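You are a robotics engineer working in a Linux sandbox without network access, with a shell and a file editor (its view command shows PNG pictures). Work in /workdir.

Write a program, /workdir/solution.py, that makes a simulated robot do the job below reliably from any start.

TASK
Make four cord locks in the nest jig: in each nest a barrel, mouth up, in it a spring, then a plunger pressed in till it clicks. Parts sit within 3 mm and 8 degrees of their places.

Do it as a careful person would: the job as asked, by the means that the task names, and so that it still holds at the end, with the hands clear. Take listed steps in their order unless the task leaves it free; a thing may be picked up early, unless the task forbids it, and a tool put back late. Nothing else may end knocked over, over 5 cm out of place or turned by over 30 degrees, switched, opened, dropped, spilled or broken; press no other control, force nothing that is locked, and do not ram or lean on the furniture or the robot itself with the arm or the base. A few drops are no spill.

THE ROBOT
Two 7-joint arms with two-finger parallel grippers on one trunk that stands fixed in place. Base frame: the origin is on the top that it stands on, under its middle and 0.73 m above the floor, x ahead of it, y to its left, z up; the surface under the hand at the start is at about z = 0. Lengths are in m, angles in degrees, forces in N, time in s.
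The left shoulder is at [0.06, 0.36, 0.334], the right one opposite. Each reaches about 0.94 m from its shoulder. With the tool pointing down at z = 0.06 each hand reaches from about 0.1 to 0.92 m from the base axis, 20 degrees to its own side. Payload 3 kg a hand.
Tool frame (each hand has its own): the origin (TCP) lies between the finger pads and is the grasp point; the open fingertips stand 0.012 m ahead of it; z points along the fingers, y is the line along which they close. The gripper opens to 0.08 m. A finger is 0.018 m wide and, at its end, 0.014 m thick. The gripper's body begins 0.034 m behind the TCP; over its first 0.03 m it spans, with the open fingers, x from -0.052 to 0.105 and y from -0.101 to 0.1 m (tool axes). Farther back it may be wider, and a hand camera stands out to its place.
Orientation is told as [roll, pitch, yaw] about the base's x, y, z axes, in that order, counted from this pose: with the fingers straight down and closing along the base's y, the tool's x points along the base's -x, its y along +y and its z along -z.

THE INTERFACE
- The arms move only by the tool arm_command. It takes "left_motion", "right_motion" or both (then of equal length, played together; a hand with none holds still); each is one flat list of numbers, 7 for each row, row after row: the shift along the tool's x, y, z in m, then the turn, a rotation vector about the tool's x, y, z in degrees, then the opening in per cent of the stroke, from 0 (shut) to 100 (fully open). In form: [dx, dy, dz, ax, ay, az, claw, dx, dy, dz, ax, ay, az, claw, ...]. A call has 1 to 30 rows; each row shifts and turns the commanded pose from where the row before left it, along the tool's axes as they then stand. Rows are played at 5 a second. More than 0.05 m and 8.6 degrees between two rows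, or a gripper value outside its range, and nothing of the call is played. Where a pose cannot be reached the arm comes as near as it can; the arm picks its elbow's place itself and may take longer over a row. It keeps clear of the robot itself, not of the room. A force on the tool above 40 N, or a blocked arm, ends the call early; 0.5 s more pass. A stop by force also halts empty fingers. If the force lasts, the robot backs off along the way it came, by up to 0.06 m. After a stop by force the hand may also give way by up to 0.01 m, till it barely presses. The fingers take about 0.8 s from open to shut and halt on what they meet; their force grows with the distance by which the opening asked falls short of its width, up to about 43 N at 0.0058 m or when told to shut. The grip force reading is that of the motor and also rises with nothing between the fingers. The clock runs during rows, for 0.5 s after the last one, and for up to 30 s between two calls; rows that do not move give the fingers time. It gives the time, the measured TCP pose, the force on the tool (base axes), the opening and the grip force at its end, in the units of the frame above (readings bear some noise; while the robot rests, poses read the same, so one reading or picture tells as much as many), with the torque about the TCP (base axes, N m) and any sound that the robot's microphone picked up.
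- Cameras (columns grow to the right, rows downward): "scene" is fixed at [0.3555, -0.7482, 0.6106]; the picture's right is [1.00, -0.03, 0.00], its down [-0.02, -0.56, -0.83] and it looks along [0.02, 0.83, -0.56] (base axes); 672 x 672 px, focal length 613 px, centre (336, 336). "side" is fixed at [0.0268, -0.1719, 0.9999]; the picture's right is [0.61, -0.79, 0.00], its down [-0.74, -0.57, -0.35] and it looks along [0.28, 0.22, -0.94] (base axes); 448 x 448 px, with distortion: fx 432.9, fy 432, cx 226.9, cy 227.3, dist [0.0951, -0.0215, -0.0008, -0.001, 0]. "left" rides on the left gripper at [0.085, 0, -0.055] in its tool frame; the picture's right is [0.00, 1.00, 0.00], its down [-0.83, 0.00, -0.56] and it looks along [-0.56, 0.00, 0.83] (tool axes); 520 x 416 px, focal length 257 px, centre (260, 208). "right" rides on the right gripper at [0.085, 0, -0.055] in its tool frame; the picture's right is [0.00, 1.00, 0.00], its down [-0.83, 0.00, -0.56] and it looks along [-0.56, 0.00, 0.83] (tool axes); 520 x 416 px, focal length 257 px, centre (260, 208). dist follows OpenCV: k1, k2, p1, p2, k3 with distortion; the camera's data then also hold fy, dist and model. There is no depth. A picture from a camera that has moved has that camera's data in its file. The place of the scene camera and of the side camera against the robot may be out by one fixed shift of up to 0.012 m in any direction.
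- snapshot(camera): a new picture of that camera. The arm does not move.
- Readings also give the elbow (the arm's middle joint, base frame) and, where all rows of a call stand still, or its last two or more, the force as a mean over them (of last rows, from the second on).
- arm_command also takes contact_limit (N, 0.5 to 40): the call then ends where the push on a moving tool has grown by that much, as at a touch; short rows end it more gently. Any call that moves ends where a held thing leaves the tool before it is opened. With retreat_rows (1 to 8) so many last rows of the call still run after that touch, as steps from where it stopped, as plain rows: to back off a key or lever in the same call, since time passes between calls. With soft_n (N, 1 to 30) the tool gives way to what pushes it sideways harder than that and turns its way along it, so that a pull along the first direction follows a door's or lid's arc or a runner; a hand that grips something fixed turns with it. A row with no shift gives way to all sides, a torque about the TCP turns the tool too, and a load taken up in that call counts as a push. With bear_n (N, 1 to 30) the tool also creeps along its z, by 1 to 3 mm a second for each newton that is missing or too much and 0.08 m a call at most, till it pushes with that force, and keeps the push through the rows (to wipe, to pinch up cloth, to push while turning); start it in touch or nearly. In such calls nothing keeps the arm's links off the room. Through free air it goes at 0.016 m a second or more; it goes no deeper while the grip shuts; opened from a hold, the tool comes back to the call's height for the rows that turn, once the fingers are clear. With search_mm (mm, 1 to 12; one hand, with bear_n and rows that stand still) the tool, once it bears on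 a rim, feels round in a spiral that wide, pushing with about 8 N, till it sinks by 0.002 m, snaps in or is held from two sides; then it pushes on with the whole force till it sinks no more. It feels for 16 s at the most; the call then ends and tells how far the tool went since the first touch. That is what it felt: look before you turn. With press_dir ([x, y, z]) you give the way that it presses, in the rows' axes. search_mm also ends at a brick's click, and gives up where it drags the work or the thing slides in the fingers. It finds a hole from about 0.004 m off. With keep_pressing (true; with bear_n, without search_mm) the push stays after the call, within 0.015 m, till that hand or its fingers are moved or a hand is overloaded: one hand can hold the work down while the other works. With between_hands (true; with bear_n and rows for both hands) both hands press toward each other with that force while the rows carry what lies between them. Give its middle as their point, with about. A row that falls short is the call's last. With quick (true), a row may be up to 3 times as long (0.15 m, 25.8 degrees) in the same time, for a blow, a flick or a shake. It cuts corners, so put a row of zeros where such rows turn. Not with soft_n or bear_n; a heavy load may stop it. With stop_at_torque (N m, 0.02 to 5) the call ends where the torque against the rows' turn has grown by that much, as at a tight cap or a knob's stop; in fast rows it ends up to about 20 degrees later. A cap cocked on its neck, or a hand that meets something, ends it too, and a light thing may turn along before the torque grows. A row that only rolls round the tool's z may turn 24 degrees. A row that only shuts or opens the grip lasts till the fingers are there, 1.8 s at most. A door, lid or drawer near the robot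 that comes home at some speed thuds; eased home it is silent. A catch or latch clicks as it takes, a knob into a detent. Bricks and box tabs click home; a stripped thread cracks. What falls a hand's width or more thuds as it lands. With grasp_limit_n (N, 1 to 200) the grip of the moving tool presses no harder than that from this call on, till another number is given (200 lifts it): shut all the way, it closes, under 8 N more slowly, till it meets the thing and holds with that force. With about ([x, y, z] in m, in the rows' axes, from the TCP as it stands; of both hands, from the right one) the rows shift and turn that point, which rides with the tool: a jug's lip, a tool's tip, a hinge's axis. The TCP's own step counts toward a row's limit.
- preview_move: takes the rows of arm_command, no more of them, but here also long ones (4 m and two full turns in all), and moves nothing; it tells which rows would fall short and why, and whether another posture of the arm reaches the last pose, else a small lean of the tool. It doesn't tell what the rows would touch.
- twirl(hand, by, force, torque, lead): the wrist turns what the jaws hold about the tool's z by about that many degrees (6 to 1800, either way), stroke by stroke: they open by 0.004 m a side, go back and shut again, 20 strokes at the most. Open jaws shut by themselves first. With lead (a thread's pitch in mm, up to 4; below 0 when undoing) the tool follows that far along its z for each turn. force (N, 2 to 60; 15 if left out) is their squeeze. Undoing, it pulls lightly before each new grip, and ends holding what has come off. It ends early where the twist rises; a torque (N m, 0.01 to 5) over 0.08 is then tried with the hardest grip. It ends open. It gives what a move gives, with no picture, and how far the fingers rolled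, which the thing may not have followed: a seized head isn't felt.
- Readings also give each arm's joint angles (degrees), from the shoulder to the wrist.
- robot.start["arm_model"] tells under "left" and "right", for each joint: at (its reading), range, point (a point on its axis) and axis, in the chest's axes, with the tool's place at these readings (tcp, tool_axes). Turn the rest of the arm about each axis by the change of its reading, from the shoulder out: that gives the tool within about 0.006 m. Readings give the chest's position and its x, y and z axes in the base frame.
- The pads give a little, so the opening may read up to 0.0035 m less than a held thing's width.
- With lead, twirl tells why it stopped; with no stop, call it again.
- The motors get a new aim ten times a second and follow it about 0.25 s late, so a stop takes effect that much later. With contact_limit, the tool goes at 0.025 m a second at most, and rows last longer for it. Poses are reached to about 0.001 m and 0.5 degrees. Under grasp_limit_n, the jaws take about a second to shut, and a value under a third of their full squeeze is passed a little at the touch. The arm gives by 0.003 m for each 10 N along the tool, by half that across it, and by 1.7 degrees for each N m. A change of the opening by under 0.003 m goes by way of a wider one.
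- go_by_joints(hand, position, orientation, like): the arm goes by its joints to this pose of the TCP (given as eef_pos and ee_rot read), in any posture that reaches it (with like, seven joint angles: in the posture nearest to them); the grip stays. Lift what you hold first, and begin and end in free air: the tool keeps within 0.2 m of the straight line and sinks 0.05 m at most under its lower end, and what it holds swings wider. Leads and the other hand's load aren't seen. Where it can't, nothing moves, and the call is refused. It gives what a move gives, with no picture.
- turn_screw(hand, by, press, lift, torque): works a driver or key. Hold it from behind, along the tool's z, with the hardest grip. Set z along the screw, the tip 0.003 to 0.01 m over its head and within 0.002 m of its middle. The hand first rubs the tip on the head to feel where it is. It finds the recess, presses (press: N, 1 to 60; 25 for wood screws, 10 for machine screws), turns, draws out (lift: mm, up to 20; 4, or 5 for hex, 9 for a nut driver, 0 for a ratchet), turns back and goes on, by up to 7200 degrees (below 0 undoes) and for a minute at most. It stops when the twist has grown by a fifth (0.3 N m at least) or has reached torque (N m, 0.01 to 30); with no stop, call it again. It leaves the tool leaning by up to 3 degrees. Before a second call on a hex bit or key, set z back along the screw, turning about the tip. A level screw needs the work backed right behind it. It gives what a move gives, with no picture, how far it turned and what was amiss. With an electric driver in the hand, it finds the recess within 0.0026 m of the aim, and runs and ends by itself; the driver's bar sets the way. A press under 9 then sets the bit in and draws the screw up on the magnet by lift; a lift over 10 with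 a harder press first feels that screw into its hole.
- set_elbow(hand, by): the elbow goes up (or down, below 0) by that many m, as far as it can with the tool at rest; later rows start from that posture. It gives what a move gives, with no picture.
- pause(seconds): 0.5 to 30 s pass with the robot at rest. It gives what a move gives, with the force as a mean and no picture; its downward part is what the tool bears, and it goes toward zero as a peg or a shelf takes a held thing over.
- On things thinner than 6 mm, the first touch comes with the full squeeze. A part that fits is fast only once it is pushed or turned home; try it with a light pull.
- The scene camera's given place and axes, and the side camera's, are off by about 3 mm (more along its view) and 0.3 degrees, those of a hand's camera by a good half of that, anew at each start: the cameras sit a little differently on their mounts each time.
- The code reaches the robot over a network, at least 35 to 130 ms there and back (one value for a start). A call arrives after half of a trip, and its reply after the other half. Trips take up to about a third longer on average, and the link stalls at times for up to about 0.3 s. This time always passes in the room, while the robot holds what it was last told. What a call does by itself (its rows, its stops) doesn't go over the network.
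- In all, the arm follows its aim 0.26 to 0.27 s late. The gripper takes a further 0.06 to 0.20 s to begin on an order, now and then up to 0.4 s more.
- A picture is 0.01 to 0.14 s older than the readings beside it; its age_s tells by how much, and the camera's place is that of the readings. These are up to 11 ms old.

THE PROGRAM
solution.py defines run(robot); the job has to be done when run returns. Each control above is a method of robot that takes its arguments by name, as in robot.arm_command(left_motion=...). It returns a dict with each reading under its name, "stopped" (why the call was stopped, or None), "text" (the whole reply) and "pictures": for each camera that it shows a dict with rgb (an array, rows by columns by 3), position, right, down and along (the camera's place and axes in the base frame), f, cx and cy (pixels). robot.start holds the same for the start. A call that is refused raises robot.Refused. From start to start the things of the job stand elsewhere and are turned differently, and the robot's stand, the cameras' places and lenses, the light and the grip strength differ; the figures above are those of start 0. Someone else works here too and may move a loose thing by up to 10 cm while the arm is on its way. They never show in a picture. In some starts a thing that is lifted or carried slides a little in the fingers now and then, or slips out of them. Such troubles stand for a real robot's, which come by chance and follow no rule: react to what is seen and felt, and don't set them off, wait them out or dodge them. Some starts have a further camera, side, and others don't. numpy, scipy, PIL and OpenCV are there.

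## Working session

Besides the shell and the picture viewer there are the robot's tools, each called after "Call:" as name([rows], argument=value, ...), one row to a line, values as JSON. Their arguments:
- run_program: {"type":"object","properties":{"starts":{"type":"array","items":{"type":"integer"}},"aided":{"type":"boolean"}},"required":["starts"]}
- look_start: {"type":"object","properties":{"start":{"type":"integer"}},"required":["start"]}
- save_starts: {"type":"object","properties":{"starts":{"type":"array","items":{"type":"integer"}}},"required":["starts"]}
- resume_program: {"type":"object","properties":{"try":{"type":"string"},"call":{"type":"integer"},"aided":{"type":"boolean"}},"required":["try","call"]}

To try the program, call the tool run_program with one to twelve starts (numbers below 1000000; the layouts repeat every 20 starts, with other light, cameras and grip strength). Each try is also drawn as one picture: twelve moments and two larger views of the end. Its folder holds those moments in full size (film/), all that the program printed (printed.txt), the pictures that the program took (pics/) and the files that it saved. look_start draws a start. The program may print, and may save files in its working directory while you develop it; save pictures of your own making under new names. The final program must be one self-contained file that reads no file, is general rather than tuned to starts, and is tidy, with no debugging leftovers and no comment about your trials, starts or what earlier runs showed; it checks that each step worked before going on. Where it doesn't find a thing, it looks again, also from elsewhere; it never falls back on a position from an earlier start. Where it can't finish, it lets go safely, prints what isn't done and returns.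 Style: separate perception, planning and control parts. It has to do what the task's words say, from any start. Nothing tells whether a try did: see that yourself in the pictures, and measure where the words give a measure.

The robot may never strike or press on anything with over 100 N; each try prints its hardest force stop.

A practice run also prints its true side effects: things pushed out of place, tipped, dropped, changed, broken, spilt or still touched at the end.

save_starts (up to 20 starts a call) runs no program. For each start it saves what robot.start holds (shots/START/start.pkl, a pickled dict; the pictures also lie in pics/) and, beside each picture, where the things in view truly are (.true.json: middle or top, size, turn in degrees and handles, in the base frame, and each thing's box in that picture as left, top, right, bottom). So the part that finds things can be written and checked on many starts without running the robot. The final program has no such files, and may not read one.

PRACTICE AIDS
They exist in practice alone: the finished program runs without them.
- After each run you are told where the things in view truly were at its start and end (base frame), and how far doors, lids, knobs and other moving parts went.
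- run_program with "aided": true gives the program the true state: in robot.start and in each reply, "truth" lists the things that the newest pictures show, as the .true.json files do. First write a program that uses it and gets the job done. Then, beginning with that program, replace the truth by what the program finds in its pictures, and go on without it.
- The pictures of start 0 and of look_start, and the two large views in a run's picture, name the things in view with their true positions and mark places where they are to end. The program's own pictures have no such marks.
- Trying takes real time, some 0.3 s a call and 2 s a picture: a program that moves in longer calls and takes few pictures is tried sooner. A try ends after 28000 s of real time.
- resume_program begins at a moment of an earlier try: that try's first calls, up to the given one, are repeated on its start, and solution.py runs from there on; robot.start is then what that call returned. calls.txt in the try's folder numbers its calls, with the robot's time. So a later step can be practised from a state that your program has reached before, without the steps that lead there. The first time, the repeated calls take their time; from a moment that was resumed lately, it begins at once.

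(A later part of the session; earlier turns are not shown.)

View /workdir/v/a.png

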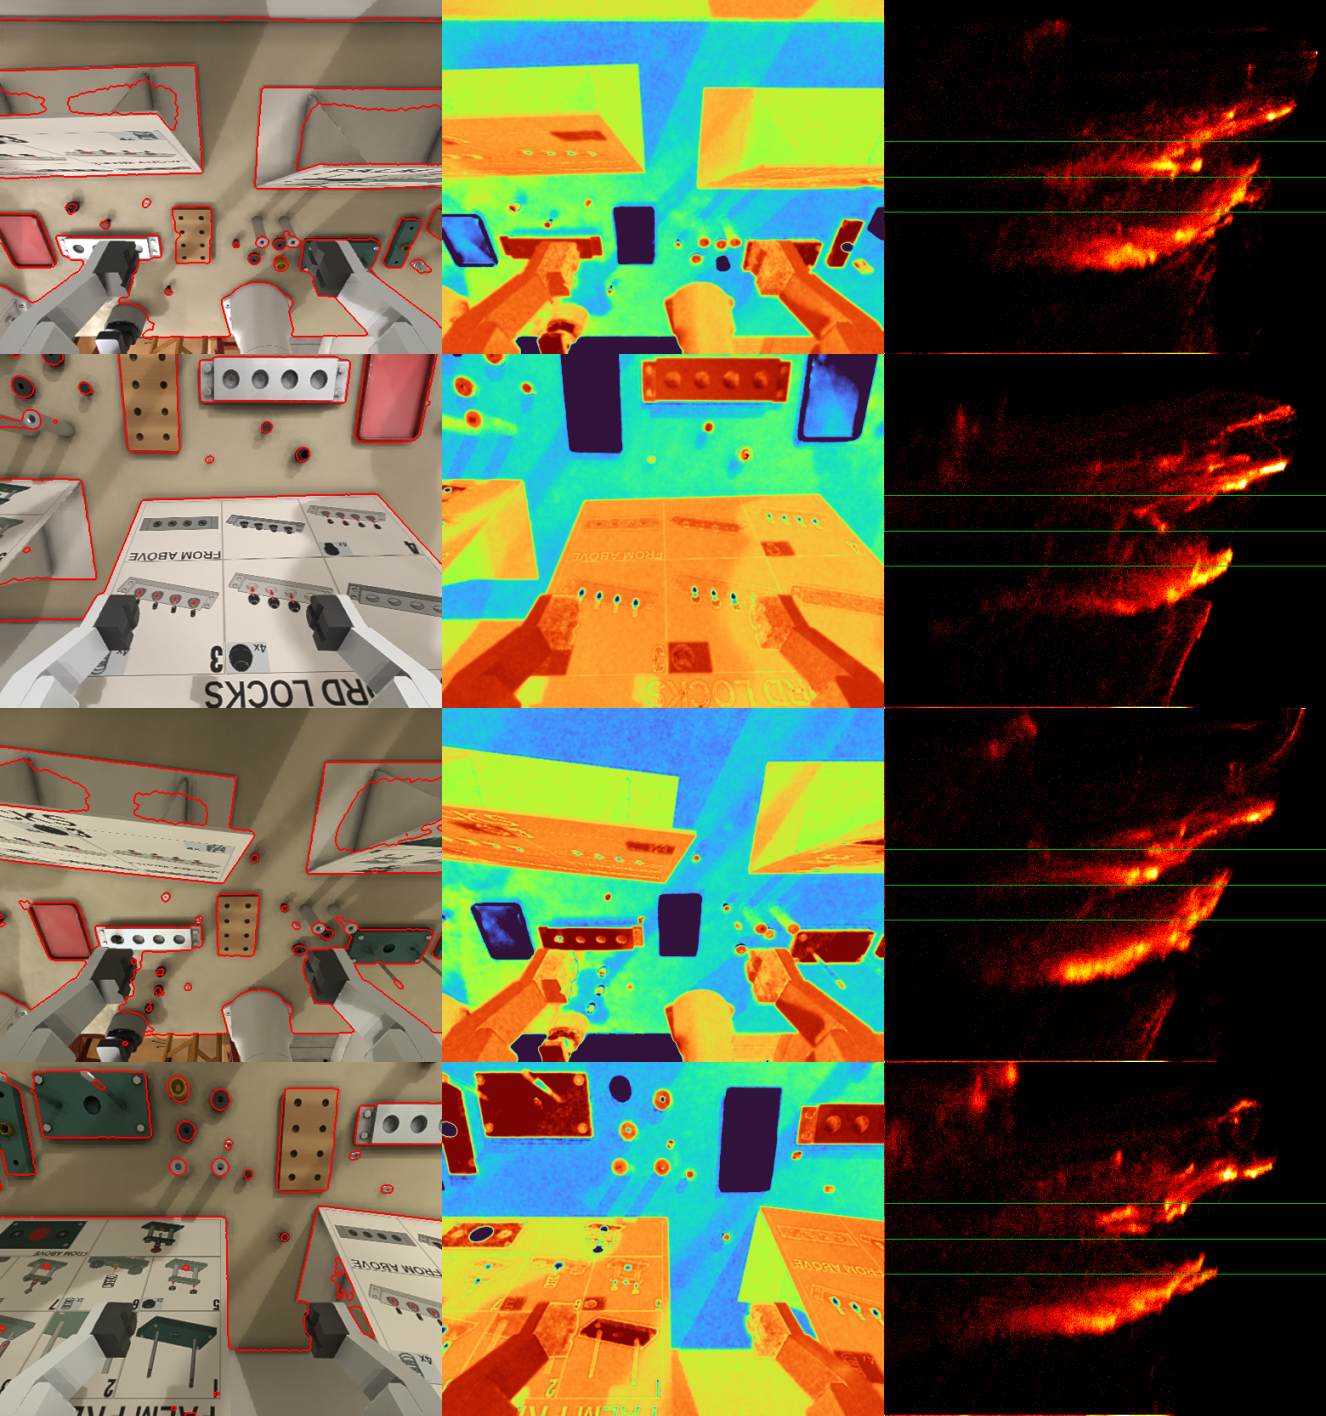

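```bash
cd /workdir && wc -l src/*.py && cat src/00_head.py src/10_view.py
```

```text
   90 src/00_head.py
  224 src/10_view.py
  102 src/11_jig.py
  203 src/12_parts.py
  114 src/13_scene.py
  107 src/20_kin.py
   90 src/30_arm.py
  930 total
"""Assembles four cord locks (barrel, spring, plunger) in the nest jig.

The file has four parts: geometry, perception, planning and control.
Lengths are in m and forces in N. Angles are in degrees, except for joint angles (radians).
"""
import itertools
from dataclasses import dataclass, field, replace
from functools import cached_property

import cv2
import numpy as np
from scipy import ndimage
from scipy.optimize import least_squares
from scipy.spatial.transform import Rotation

# ======================================================================================
# Geometry
# ======================================================================================

UP = np.array([0.0, 0.0, 1.0])
TOOL_DOWN = np.diag([-1.0, 1.0, -1.0])
STROKE = 0.08
FINGER_TIP = 0.012
FINGER_HALF_WIDTH = 0.009


def unit(v):
    return v / np.linalg.norm(v, axis=-1, keepdims=True)


def angle_between(a, b):
    return np.degrees(np.arccos(np.clip(np.dot(a, b), -1.0, 1.0)))


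def apart(a, b):
    """Horizontal distance between two points."""
    return np.hypot(a[0] - b[0], a[1] - b[1])


@dataclass(frozen=True, eq=False)
class Pose:
    """A frame: its origin p, and its axes as the columns of R."""
    p: np.ndarray
    R: np.ndarray

    @staticmethod
    def from_reading(position, roll_pitch_yaw):
        turn = Rotation.from_euler("xyz", roll_pitch_yaw, degrees=True).as_matrix()
        return Pose(np.array(position, float), turn @ TOOL_DOWN)

    @staticmethod
    def leaning(position, yaw, lean):
        """A tool pose with level jaws; a positive lean raises the camera's side."""
        return Pose.from_reading(position, [0.0, lean, yaw])

    def roll_pitch_yaw(self):
        return Rotation.from_matrix(self.R @ TOOL_DOWN).as_euler("xyz", degrees=True)

    def outward(self, points):
        return np.asarray(points) @ self.R.T + self.p

    def inward(self, points):
        return (np.asarray(points) - self.p) @ self.R

    def shifted(self, by):
        return Pose(self.p + by, self.R)


def circle(count):
    angles = np.arange(count) * 2 * np.pi / count
    return np.column_stack([np.cos(angles), np.sin(angles), 0 * angles])


def direction(tilt, heading):
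    tilt, heading = np.radians([tilt, heading])
    return np.array([np.sin(tilt) * np.cos(heading), np.sin(tilt) * np.sin(heading), np.cos(tilt)])


def box_corners(xs, ys, zs):
    return np.array(list(itertools.product(xs, ys, zs)))


def finger_hulls(opening):
    """Corners of the convex pieces of both fingers, in the tool frame."""
    # Cross sections from the tip back: z, half width, inner face and outer face.
    sections = [(FINGER_TIP, 0.009, 0.0, 0.0142), (-0.007, 0.009, 0.0, 0.0155),
                (-0.024, 0.0105, 0.004, 0.0265), (-0.036, 0.0105, 0.004, 0.0265)]
    cuts = [box_corners((-w, w), (inner, outer), (z,)) + [0, opening / 2, 0]
            for z, w, inner, outer in sections]
    return [np.vstack(pair) * [1, side, 1] for pair in zip(cuts, cuts[1:]) for side in (1, -1)]


# ======================================================================================
# Perception
# ======================================================================================

BENCH_X, BENCH_Y = (-0.05, 0.75), (-0.62, 0.58)
CELL = 0.002
GRID_SHAPE = tuple(round((b - a) / CELL) for a, b in (BENCH_X, BENCH_Y))


def bench_grid(z, cell=CELL):
    """Points of a level grid over the bench: rows run along x, columns along y."""
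    xs, ys = (np.arange(round((b - a) / cell)) * cell + a for a, b in (BENCH_X, BENCH_Y))
    return np.stack(np.broadcast_arrays(xs[:, None], ys, z), -1).astype(np.float32)


def cells_of(points):
    """The points' indices in an array over the bench's grid."""
    cells = np.round((np.asarray(points)[..., :2] - [BENCH_X[0], BENCH_Y[0]]) / CELL).astype(int)
    return tuple(np.clip(cells[..., k], 0, GRID_SHAPE[k] - 1) for k in (0, 1))


def footprint(corners):
    """The cells of the bench's grid under a convex thing."""
    cells = (corners[:, 1::-1] - [BENCH_Y[0], BENCH_X[0]]) / CELL
    outline = cv2.convexHull(np.int32(cells * 16))
    return cv2.fillConvexPoly(np.zeros(GRID_SHAPE, np.uint8), outline, 1, shift=4) > 0


def disc(radius):
    size = 2 * int(round(radius)) + 1
    return cv2.getStructuringElement(cv2.MORPH_ELLIPSE, (size, size))


def blur(image, sigma):
    return cv2.GaussianBlur(image.astype(np.float32), (0, 0), sigma)


def distance_to(mask):
    return cv2.distanceTransform(np.uint8(~mask), cv2.DIST_L2, 5).clip(0, 1e4)


def wide_regions(mask, width):
    """The parts of a mask that a disc of that width, in pixels, can sweep."""
    return distance_to(distance_to(~mask) > width / 2) <= width / 2 + 1


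def sample(image, pixels):
    """Values of an image at a two-dimensional array of (column, row) pairs; 0 outside it."""
    return cv2.remap(np.ascontiguousarray(image, np.float32), np.float32(pixels), None,
                     cv2.INTER_LINEAR)


@dataclass
class Camera:
    """What is learnt about a hand's camera.

    The rows of error are the offset of the arm's readings (base axes), and the shift and the
    turn of the camera on its mount (camera axes).
    """
    error: np.ndarray = field(default_factory=lambda: np.zeros((3, 3)))
    bench_hue: np.ndarray = field(default_factory=lambda: np.zeros(2))


@dataclass(frozen=True, eq=False)
class View:
    """A picture of a hand's camera, with the tool's state and the low things known to be there."""
    picture: dict
    camera: Camera
    tool: Pose
    opening: float
    low_things: tuple = ()

    @cached_property
    def stated(self):
        axes = np.column_stack([self.picture[name] for name in ("right", "down", "along")])
        return Pose(np.array(self.picture["position"]), axes)

    @property
    def eye(self):
        offset, shift, turn = self.camera.error
        return Pose(self.stated.outward(shift) + offset, self.stated.R @ cv2.Rodrigues(turn)[0])

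    @property
    def focal(self):
        return self.picture["f"]

    @cached_property
    def middle(self):
        return np.array([self.picture["cx"], self.picture["cy"]]) - 0.5

    def project(self, points):
        local = self.eye.inward(points)
        pixels = local[..., :2] * (self.focal / np.maximum(local[..., 2:], 1e-3)) + self.middle
        return np.clip(pixels, -5000, 5000)

    def on_level(self, pixels, z):
        """The points at height z that show at these pixels."""
        eye, flat = self.eye, (pixels - self.middle) / self.focal
        rays = np.column_stack([flat, np.ones(len(flat))]) @ eye.R.T
        return eye.p + rays * (z - eye.p[2]) / np.minimum(rays[:, 2:], -1e-3)

    def pixel_size(self, point):
        return np.linalg.norm(point - self.stated.p) / self.focal

    def span(self, width):
        """About how many pixels a width on the bench spans; always an odd number."""
        return int(width * self.focal / (self.stated.p[2] - 0.015)) | 1

    def stencil(self, hulls, grow=0):
        """The pixels covered by convex things, each given by its corners."""
        mask = np.zeros(self.picture["rgb"].shape[:2], np.uint8)
        for corners in hulls:
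            if self.eye.inward(corners)[:, 2].max() > 0.02:
                outline = cv2.convexHull(self.project(corners).round().astype(np.int32))
                cv2.fillConvexPoly(mask, outline, 1)
        return cv2.dilate(mask, disc(grow)) > 0

    def look_up(self, image, points, mask=None):
        """Values of an image at a two-dimensional array of points; NaN where they are not seen."""
        pixels = self.project(points)
        values = sample(image, pixels)
        values[sample(self.clear if mask is None else mask, pixels) < 0.99] = np.nan
        return values

    @cached_property
    def clear(self):
        """Where the own fingers do not block the picture."""
        fingers = [self.tool.outward(hull) for hull in finger_hulls(self.opening)]
        return ~self.stencil(fingers, grow=3 if self.camera.error.any() else 9)

    @cached_property
    def bare(self):
        """Where the bench's own colour shows, lit or in shade."""
        coldness, level = blur(self.coldness, 0.8), 0.0
        plain = (coldness > -0.17) & (self.hue[..., 1] < 0.15)
        for _ in range(4):
            bare = plain & (coldness < level + 0.05)
            share, total = (cv2.blur(np.float32(x), (71, 71)) for x in (bare, bare * coldness))
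            level = np.maximum(total, 0) / (share + 0.1)
        return cv2.morphologyEx(np.uint8(bare), cv2.MORPH_OPEN, disc(2)) > 0

    @cached_property
    def unobstructed(self):
        """Where neither the fingers nor any large thing hide the bench."""
        raised = ~(self.bare | self.stencil(self.low_things))
        return self.clear & ~wide_regions(raised, self.span(0.06))

    @property
    def grey(self):
        return blur(self.picture["rgb"], 0.5).mean(2)

    @cached_property
    def raw_hue(self):
        """Log ratios of blue to green and of red to green, which shade hardly changes."""
        red, green, blue = cv2.split(np.log(blur(self.picture["rgb"], 0.8) + 4))
        return cv2.merge([blue - green, red - green])

    @property
    def hue(self):
        return self.raw_hue - np.float32(self.camera.bench_hue)

    @property
    def coldness(self):
        """How much nearer to grey than the bench each pixel is; wood and the tray lie below 0."""
        return self.hue @ np.float32([1, -0.5])

    @property
    def tone(self):
        """Log brightness, lowered where the colour is neutral: black plastic has a sheen."""
        red = blur(self.picture["rgb"][..., 0], 0.6)
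        return np.log(red + 4) - 2 * np.clip(self.hue[..., 0], 0, 0.2)

    def hollows(self, image, width):
        """How far an image lies below its surroundings, in spots narrower than width."""
        window = np.ones((self.span(width),) * 2)
        return cv2.morphologyEx(cv2.medianBlur(image, 5), cv2.MORPH_CLOSE, window) - image

    @cached_property
    def darkness(self):
        return self.hollows(self.tone, 0.046)

    @property
    def plastic(self):
        """Evidence of black plastic, from -1 to 1."""
        return np.clip((self.darkness - 0.8) / 0.35, -1, 1)

    @property
    def bore(self):
        """Evidence of a barrel's bore, from -1 to 1."""
        return np.clip((self.darkness - 1.9) / 0.5, -1, 1)

    @cached_property
    def wire(self):
        """Evidence of bright steel wire, from -1 to 1."""
        cold = self.hollows(-self.coldness, 0.02)
        dim = self.hollows(np.log(blur(self.picture["rgb"][..., 2], 1.0) + 4), 0.03)
        return np.clip(np.minimum((cold - 0.085) / 0.06, (0.5 - dim) / 0.15), -1, 1)


def median_of_views(layers, least=1):
    """The median over views, leaving out NaN; 0 where fewer than least views see a point."""
    layers = np.stack(layers, -1)
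    layers.sort(-1)
    count = np.isfinite(layers).sum(-1)
    lower, upper = (np.take_along_axis(layers, index[..., None], -1)[..., 0]
                    for index in (np.maximum(count - 1, 0) // 2, count // 2))
    return np.where(count >= least, (lower + upper) / 2, np.float32(0))


def learn_bench_hue(camera, views):
    """Takes the prevailing hue of the ground in front of the robot for the bench's."""
    ground = bench_grid(0.0, 0.01)
    ground = ground[None, (np.abs(ground[..., 0] - 0.24) < 0.16) & (np.abs(ground[..., 1]) < 0.3)]
    hues = [view.look_up(view.raw_hue, ground)[0] for view in views if view.camera is camera]
    camera.bench_hue = np.nanmedian(np.vstack(hues), 0)


def views_of(spot, views, most=5):
    """The nearest views that show a spot."""
    around = spot + 0.012 * circle(8)[None]
    showing = [view for view in views if sample(view.unobstructed, view.project(around)).mean() > 0.7]
    return sorted(showing, key=lambda view: view.pixel_size(spot))[:most]
```

```bash
cd /workdir && cat src/11_jig.py src/12_parts.py
```

```text
# ---- The jig, and the cameras' mounting errors ----------------------------------------

JIG_TOP, JIG_FLANGE_TOP, NEST_FLOOR = 0.017, 0.011, 0.008
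JIG_HALF_WIDTH, JIG_HALF_LENGTH, JIG_FLANGE_END = 0.029, 0.0925, 0.117
NEST_RADIUS = 0.0133
NEST_OFFSETS = 0.045 * (np.arange(4) - 1.5)


@dataclass(frozen=True)
class Jig:
    x: float
    y: float
    yaw: float

    @property
    def frame(self):
        turn = Rotation.from_euler("z", self.yaw, degrees=True).as_matrix()
        return Pose(np.array([self.x, self.y, 0.0]), turn)

    def nests(self, z=JIG_TOP):
        return self.frame.outward([[0, offset, z] for offset in NEST_OFFSETS])

    def hulls(self):
        sides = (-JIG_HALF_WIDTH, JIG_HALF_WIDTH)
        return [self.frame.outward(box_corners(sides, (-end, end), (0, top)))
                for end, top in ((JIG_FLANGE_END, JIG_FLANGE_TOP), (JIG_HALF_LENGTH, JIG_TOP))]


def find_jig(views):
    """The grey block with four pits in a row, to within a few mm; None if there is none."""
    cell = 0.003
    grid = bench_grid(JIG_TOP, cell)
    steel = median_of_views([v.look_up(np.clip(v.hue[..., 0] / 0.15, 0, 1), grid) for v in views], 2)
    light = median_of_views([v.look_up(np.log(v.grey + 4), grid) for v in views])
    pits = np.clip(cv2.morphologyEx(light, cv2.MORPH_CLOSE, disc(0.018 / cell)) - light, 0, 0.3) / 0.3
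    reach = np.arange(-42, 43) * cell
    around = np.stack(np.broadcast_arrays(reach[:, None], reach, 0), -1)

    def contrast(image, inside, outside):
        return cv2.filter2D(image, -1, np.float32(inside / inside.sum() - outside / outside.sum()))

    best, jig = 0.2, None
    for yaw in range(-90, 90, 3):
        across, along, _ = np.abs(Jig(0, 0, yaw).frame.inward(around)).transpose(2, 0, 1)
        off_nest = np.hypot(across, np.abs(along[..., None] - NEST_OFFSETS).min(-1)) - NEST_RADIUS
        off_block = np.maximum(across - JIG_HALF_WIDTH, along - JIG_FLANGE_END)
        score = (np.maximum(contrast(steel, off_block < 0, np.abs(off_block - 0.006) < 0.005), 0)
                 * contrast(pits, off_nest < 0, (off_nest > 0) & (off_block < -0.005)))
        if score.max() > best:
            best = score.max()
            jig = Jig(*grid[np.unravel_index(score.argmax(), score.shape)][:2].tolist(), yaw)
    return jig


def peak_places(profiles):
    """The place of each profile's maximum, to a fraction of a sample."""
    picks = np.clip(profiles.argmax(1), 1, profiles.shape[1] - 2)
    before, at, after = (profiles[np.arange(len(picks)), picks + d] for d in (-1, 0, 1))
    bend = np.minimum(before - 2 * at + after, -1e-9)
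    return picks + np.clip(0.5 * (before - after) / bend, -1, 1)


def rim_pixels(view, centre, radius, window):
    """Pixels on the edge of a level, round hole that is darker than its rim."""
    step, spokes = 0.0002, circle(40)
    radii = radius + np.arange(-window, window, step)
    profiles = view.look_up(view.grey, centre + spokes[:, None] * radii[:, None])
    slopes = ndimage.gaussian_filter1d(np.nan_to_num(profiles), 0.5 * view.pixel_size(centre) / step,
                                       axis=1, order=1)
    found = radii[0] + step * peak_places(slopes)
    return view.project(centre + spokes * found[:, None])[np.isfinite(profiles).all(1)]


def calibrate(views, jig):
    """Fits the cameras' errors and the jig's place to the nests' rims in close views.

    Returns the jig and the median misfit in pixels.
    """
    cameras = list({id(view.camera): view.camera for view in views}.values())
    usual = np.tile(np.repeat([0.001, 0.0002, 0.002, np.radians(0.2)], [2, 1, 3, 3]), len(cameras))

    def misfits(values):
        for camera, error in zip(cameras, values[3:].reshape(-1, 3, 3)):
            camera.error = error.copy()
        nests = Jig(*values[:3]).nests()
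        errors = [np.tile(0.1 * values[3:] / usual, 50)]
        for view, pixels in zip(views, rims):
            off = np.linalg.norm(view.on_level(pixels, JIG_TOP)[:, None] - nests, axis=2).min(1)
            errors.append((off - NEST_RADIUS) / view.pixel_size(jig.frame.p))
        return np.concatenate(errors)

    best = np.r_[jig.x, jig.y, jig.yaw, np.ravel([camera.error for camera in cameras])]
    for window in (0.007, 0.004, 0.002):
        rims = [np.vstack([rim_pixels(view, nest, NEST_RADIUS, window) for nest in jig.nests()])
                for view in views]
        best = least_squares(misfits, best, loss="cauchy", f_scale=150 * window,
                             x_scale=np.r_[0.001, 0.001, 1.0, usual]).x
        jig = Jig(*best[:3])
        left = np.median(np.abs(misfits(best)))
    return jig, left


# ---- The parts ------------------------------------------------------------------------

@dataclass(frozen=True)
class Shape:
    """A solid of revolution made of convex pieces, each a list of (radius, height) circles."""
    name: str
    pieces: tuple

    @cached_property
    def height(self):
        return self.pieces[-1][-1][1]

    @cached_property
    def radius(self):
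        return max(radius for piece in self.pieces for radius, _ in piece)

    @cached_property
    def hulls(self):
        return [np.vstack([radius * RING + (height - self.height / 2) * UP
                           for radius, height in piece]) for piece in self.pieces]


RING = circle(20)
BARREL = Shape("barrel", (((0.0083, 0), (0.011, 0.0035), (0.0127, 0.009), (0.0127, 0.0125),
                           (0.0103, 0.019), (0.008, 0.023)),))
SPRING = Shape("spring", (((0.005, 0), (0.005, 0.014)),))
PLUNGER = Shape("plunger", (((0.0047, 0), (0.0057, 0.0015), (0.0057, 0.012)),
                            ((0.0088, 0.012), (0.0088, 0.018), (0.008, 0.019))))
THUMB_NUT = Shape("thumb nut", (((0.015, 0), (0.015, 0.015)),))
BORE_RADIUS = 0.007


@dataclass(frozen=True, eq=False)
class Part:
    """A part's place. Its axis points from foot to head; score and quality rate the match."""
    shape: Shape
    centre: np.ndarray
    axis: np.ndarray
    score: float = 0.0
    quality: float = 0.0

    @staticmethod
    def standing(shape, foot):
        return Part(shape, foot + shape.height / 2 * UP, UP)

    @cached_property
    def frame(self):
        side = unit(np.cross(self.axis, UP if abs(self.axis[2]) < 0.9 else [1.0, 0, 0]))
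        return Pose(self.centre, np.column_stack([side, np.cross(self.axis, side), self.axis]))

    @cached_property
    def hulls(self):
        return [self.frame.outward(hull) for hull in self.shape.hulls]

    @property
    def points(self):
        return np.vstack(self.hulls)

    @property
    def tilt(self):
        return angle_between(self.axis, UP)

    @property
    def convincing(self):
        return self.quality > (0.2 if self.shape is SPRING else 0.5)

    def at(self, height):
        """The point of the axis at a height above the part's foot."""
        return self.centre + (height - self.shape.height / 2) * self.axis

    def faces(self, eye):
        """The outlines that show from a point, as sets of corners, the farthest first."""
        ahead = (eye - self.centre) @ self.axis > 0
        if self.shape is BARREL:
            mouth = self.frame.outward(BORE_RADIUS * RING + BARREL.height / 2 * UP)
            return self.hulls + ([mouth] if (eye - mouth[0]) @ self.axis > 0 else [])
        return [face for hull in self.hulls[::1 if ahead else -1]
                for face in (hull, hull[-len(RING):] if ahead else hull[:len(RING)])]


RESTING_AXES = [UP, -UP] + [direction(90, heading) for heading in range(0, 360, 45)]
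SPRING_AXES = [UP] + RESTING_AXES[2:6]
EDGE_WORTH = 0.002
SLANTED_AXES = [direction(tilt, heading) for tilt in (30, 60, 135) for heading in range(20, 360, 45)]


def edge_directions(image, faint):
    """Vectors at twice each edge's angle, about 1 long where its slope is well above faint."""
    down, right = np.gradient(image)
    energy = right ** 2 + down ** 2
    scale = (energy + blur(energy, 2.0)) / 2 + faint ** 2
    return (right ** 2 - down ** 2) / scale, 2 * right * down / scale


class Patch:
    """The evidence in one view round one spot, against which outlines are matched."""

    def __init__(self, view, spot, usable, nests=()):
        self.view, self.eye = view, view.eye
        self.pixel = float(self.eye.inward(spot)[2] / view.focal)
        half = int(0.036 / self.pixel)
        self.corner = view.project(spot).round() - half
        steps = np.arange(2 * half + 1)
        self.pixels = np.dstack(np.meshgrid(steps, steps)) + self.corner
        self.usable = sample(usable, self.pixels)
        self.in_nest = sample(view.stencil([nest + NEST_RADIUS * RING for nest in nests]), self.pixels)

    def cut(self, image):
        return sample(image, self.pixels) * self.usable

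    @cached_property
    def plastic(self):
        """A nest is dark by itself, so darkness tells little there."""
        return np.minimum(self.cut(self.view.plastic), 1 - 0.8 * self.in_nest)

    @cached_property
    def edges(self):
        off_rims = 1 - cv2.morphologyEx(self.in_nest, cv2.MORPH_GRADIENT, disc(2))
        light = blur(np.log(sample(self.view.grey, self.pixels) + 10), 0.7)
        weight = cv2.erode(self.usable, disc(1)) * off_rims * (EDGE_WORTH / self.pixel)
        return [layer * weight for layer in edge_directions(light, 0.025)]

    @cached_property
    def bore(self):
        return self.cut(self.view.bore)

    @cached_property
    def wire(self):
        return self.cut(self.view.wire)

    def covers(self, faces, centre):
        """The share of each pixel that each face covers, with the centre's picture in the middle."""
        fine, middle = 4, self.view.project(centre)
        outlines = [self.view.project(face) - middle for face in faces]
        half = int(np.abs(np.vstack(outlines)).max()) + 3
        for outline in outlines:
            canvas = np.zeros(((2 * half + 1) * fine,) * 2, np.uint8)
            corners = np.round(((outline + half + 0.5) * fine - 0.5) * 16).astype(np.int32)
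            cv2.fillConvexPoly(canvas, cv2.convexHull(corners), 255, shift=4)
            yield cv2.resize(canvas, (2 * half + 1,) * 2, interpolation=cv2.INTER_AREA) / np.float32(255)

    def scores(self, part):
        """The evidence (m2) that a part covers, for each pixel as its centre; and its seen area."""
        covers = list(self.covers(part.faces(self.eye.p), part.centre))
        outline = np.max(covers, 0)
        if part.shape is SPRING:
            terms = [(self.wire, outline)]
        else:
            drawing = np.zeros_like(outline)
            for shade, cover in zip((1, 2, -1, 1), covers):
                drawing += cover * (shade - drawing)
            terms = [(self.plastic, outline), *zip(self.edges, edge_directions(drawing, 0.3))]
            terms += [(self.bore, mouth) for mouth in covers[1:] if part.shape is BARREL]
        scores = sum(cv2.filter2D(evidence, -1, template, borderType=cv2.BORDER_CONSTANT)
                     for evidence, template in terms)
        middle = self.view.project(part.centre) - self.corner
        seen = (cv2.getRectSubPix(self.usable, outline.shape, middle.tolist()) * outline).sum()
        return scores * self.pixel ** 2, seen * self.pixel ** 2


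class Matcher:
    """Fits parts to what several views show round one spot."""
    LATTICE = box_corners(*[np.linspace(-1, 1, 7)] * 3)

    def __init__(self, views, spot, ground=None, others=()):
        ignore = [hull for other in others for hull in other.hulls]
        self.spot, self.ground = spot, ground
        nests = ground.jig.nests() if ground else ()
        self.patches = [Patch(view, spot, view.unobstructed & ~view.stencil(ignore, grow=2), nests)
                        for view in views]
        self.weights = np.array([1 / patch.pixel for patch in self.patches])
        self.weights /= self.weights.sum()

    def place(self, part, reach):
        """Shifts a part, by about reach at most, to where it matches best and rests on the ground."""
        maps, areas = zip(*(patch.scores(part) for patch in self.patches))
        centre, limits = part.centre, (-1, 1)
        for zoom in (1, 4, 16):
            if self.ground and zoom < 16:
                limits = self.ground.resting_heights(replace(part, centre=centre))
            trials = np.r_[centre[:2], np.clip(centre[2], *limits)] + self.LATTICE * reach / zoom
            trials[:, 2] = np.clip(trials[:, 2], *limits)
            scores = self.weights @ [
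                cv2.remap(scores, np.float32(patch.view.project(trials[None]) - patch.corner), None,
                          cv2.INTER_LANCZOS4)[0] for patch, scores in zip(self.patches, maps)]
            centre = trials[scores.argmax()]
        area = max(self.weights @ areas, part.shape.radius ** 2)
        return Part(part.shape, centre, part.axis, scores.max(), scores.max() / area)

    def best(self, shapes, axes, centre=None, reach=0.006):
        centre = self.spot if centre is None else centre
        return max((self.place(Part(shape, centre, axis), reach) for shape in shapes for axis in axes),
                   key=lambda part: part.score)

    def refine(self, part):
        """Turns and shifts a part to the nearest best match."""
        part = self.place(part, 0.002)
        for step in np.radians([16, 10, 6, 3]):
            axes = unit(part.axis + step * circle(5) @ part.frame.R.T)
            part = max(part, self.best([part.shape], axes, part.centre, 0.002), key=lambda p: p.score)
        return part
```

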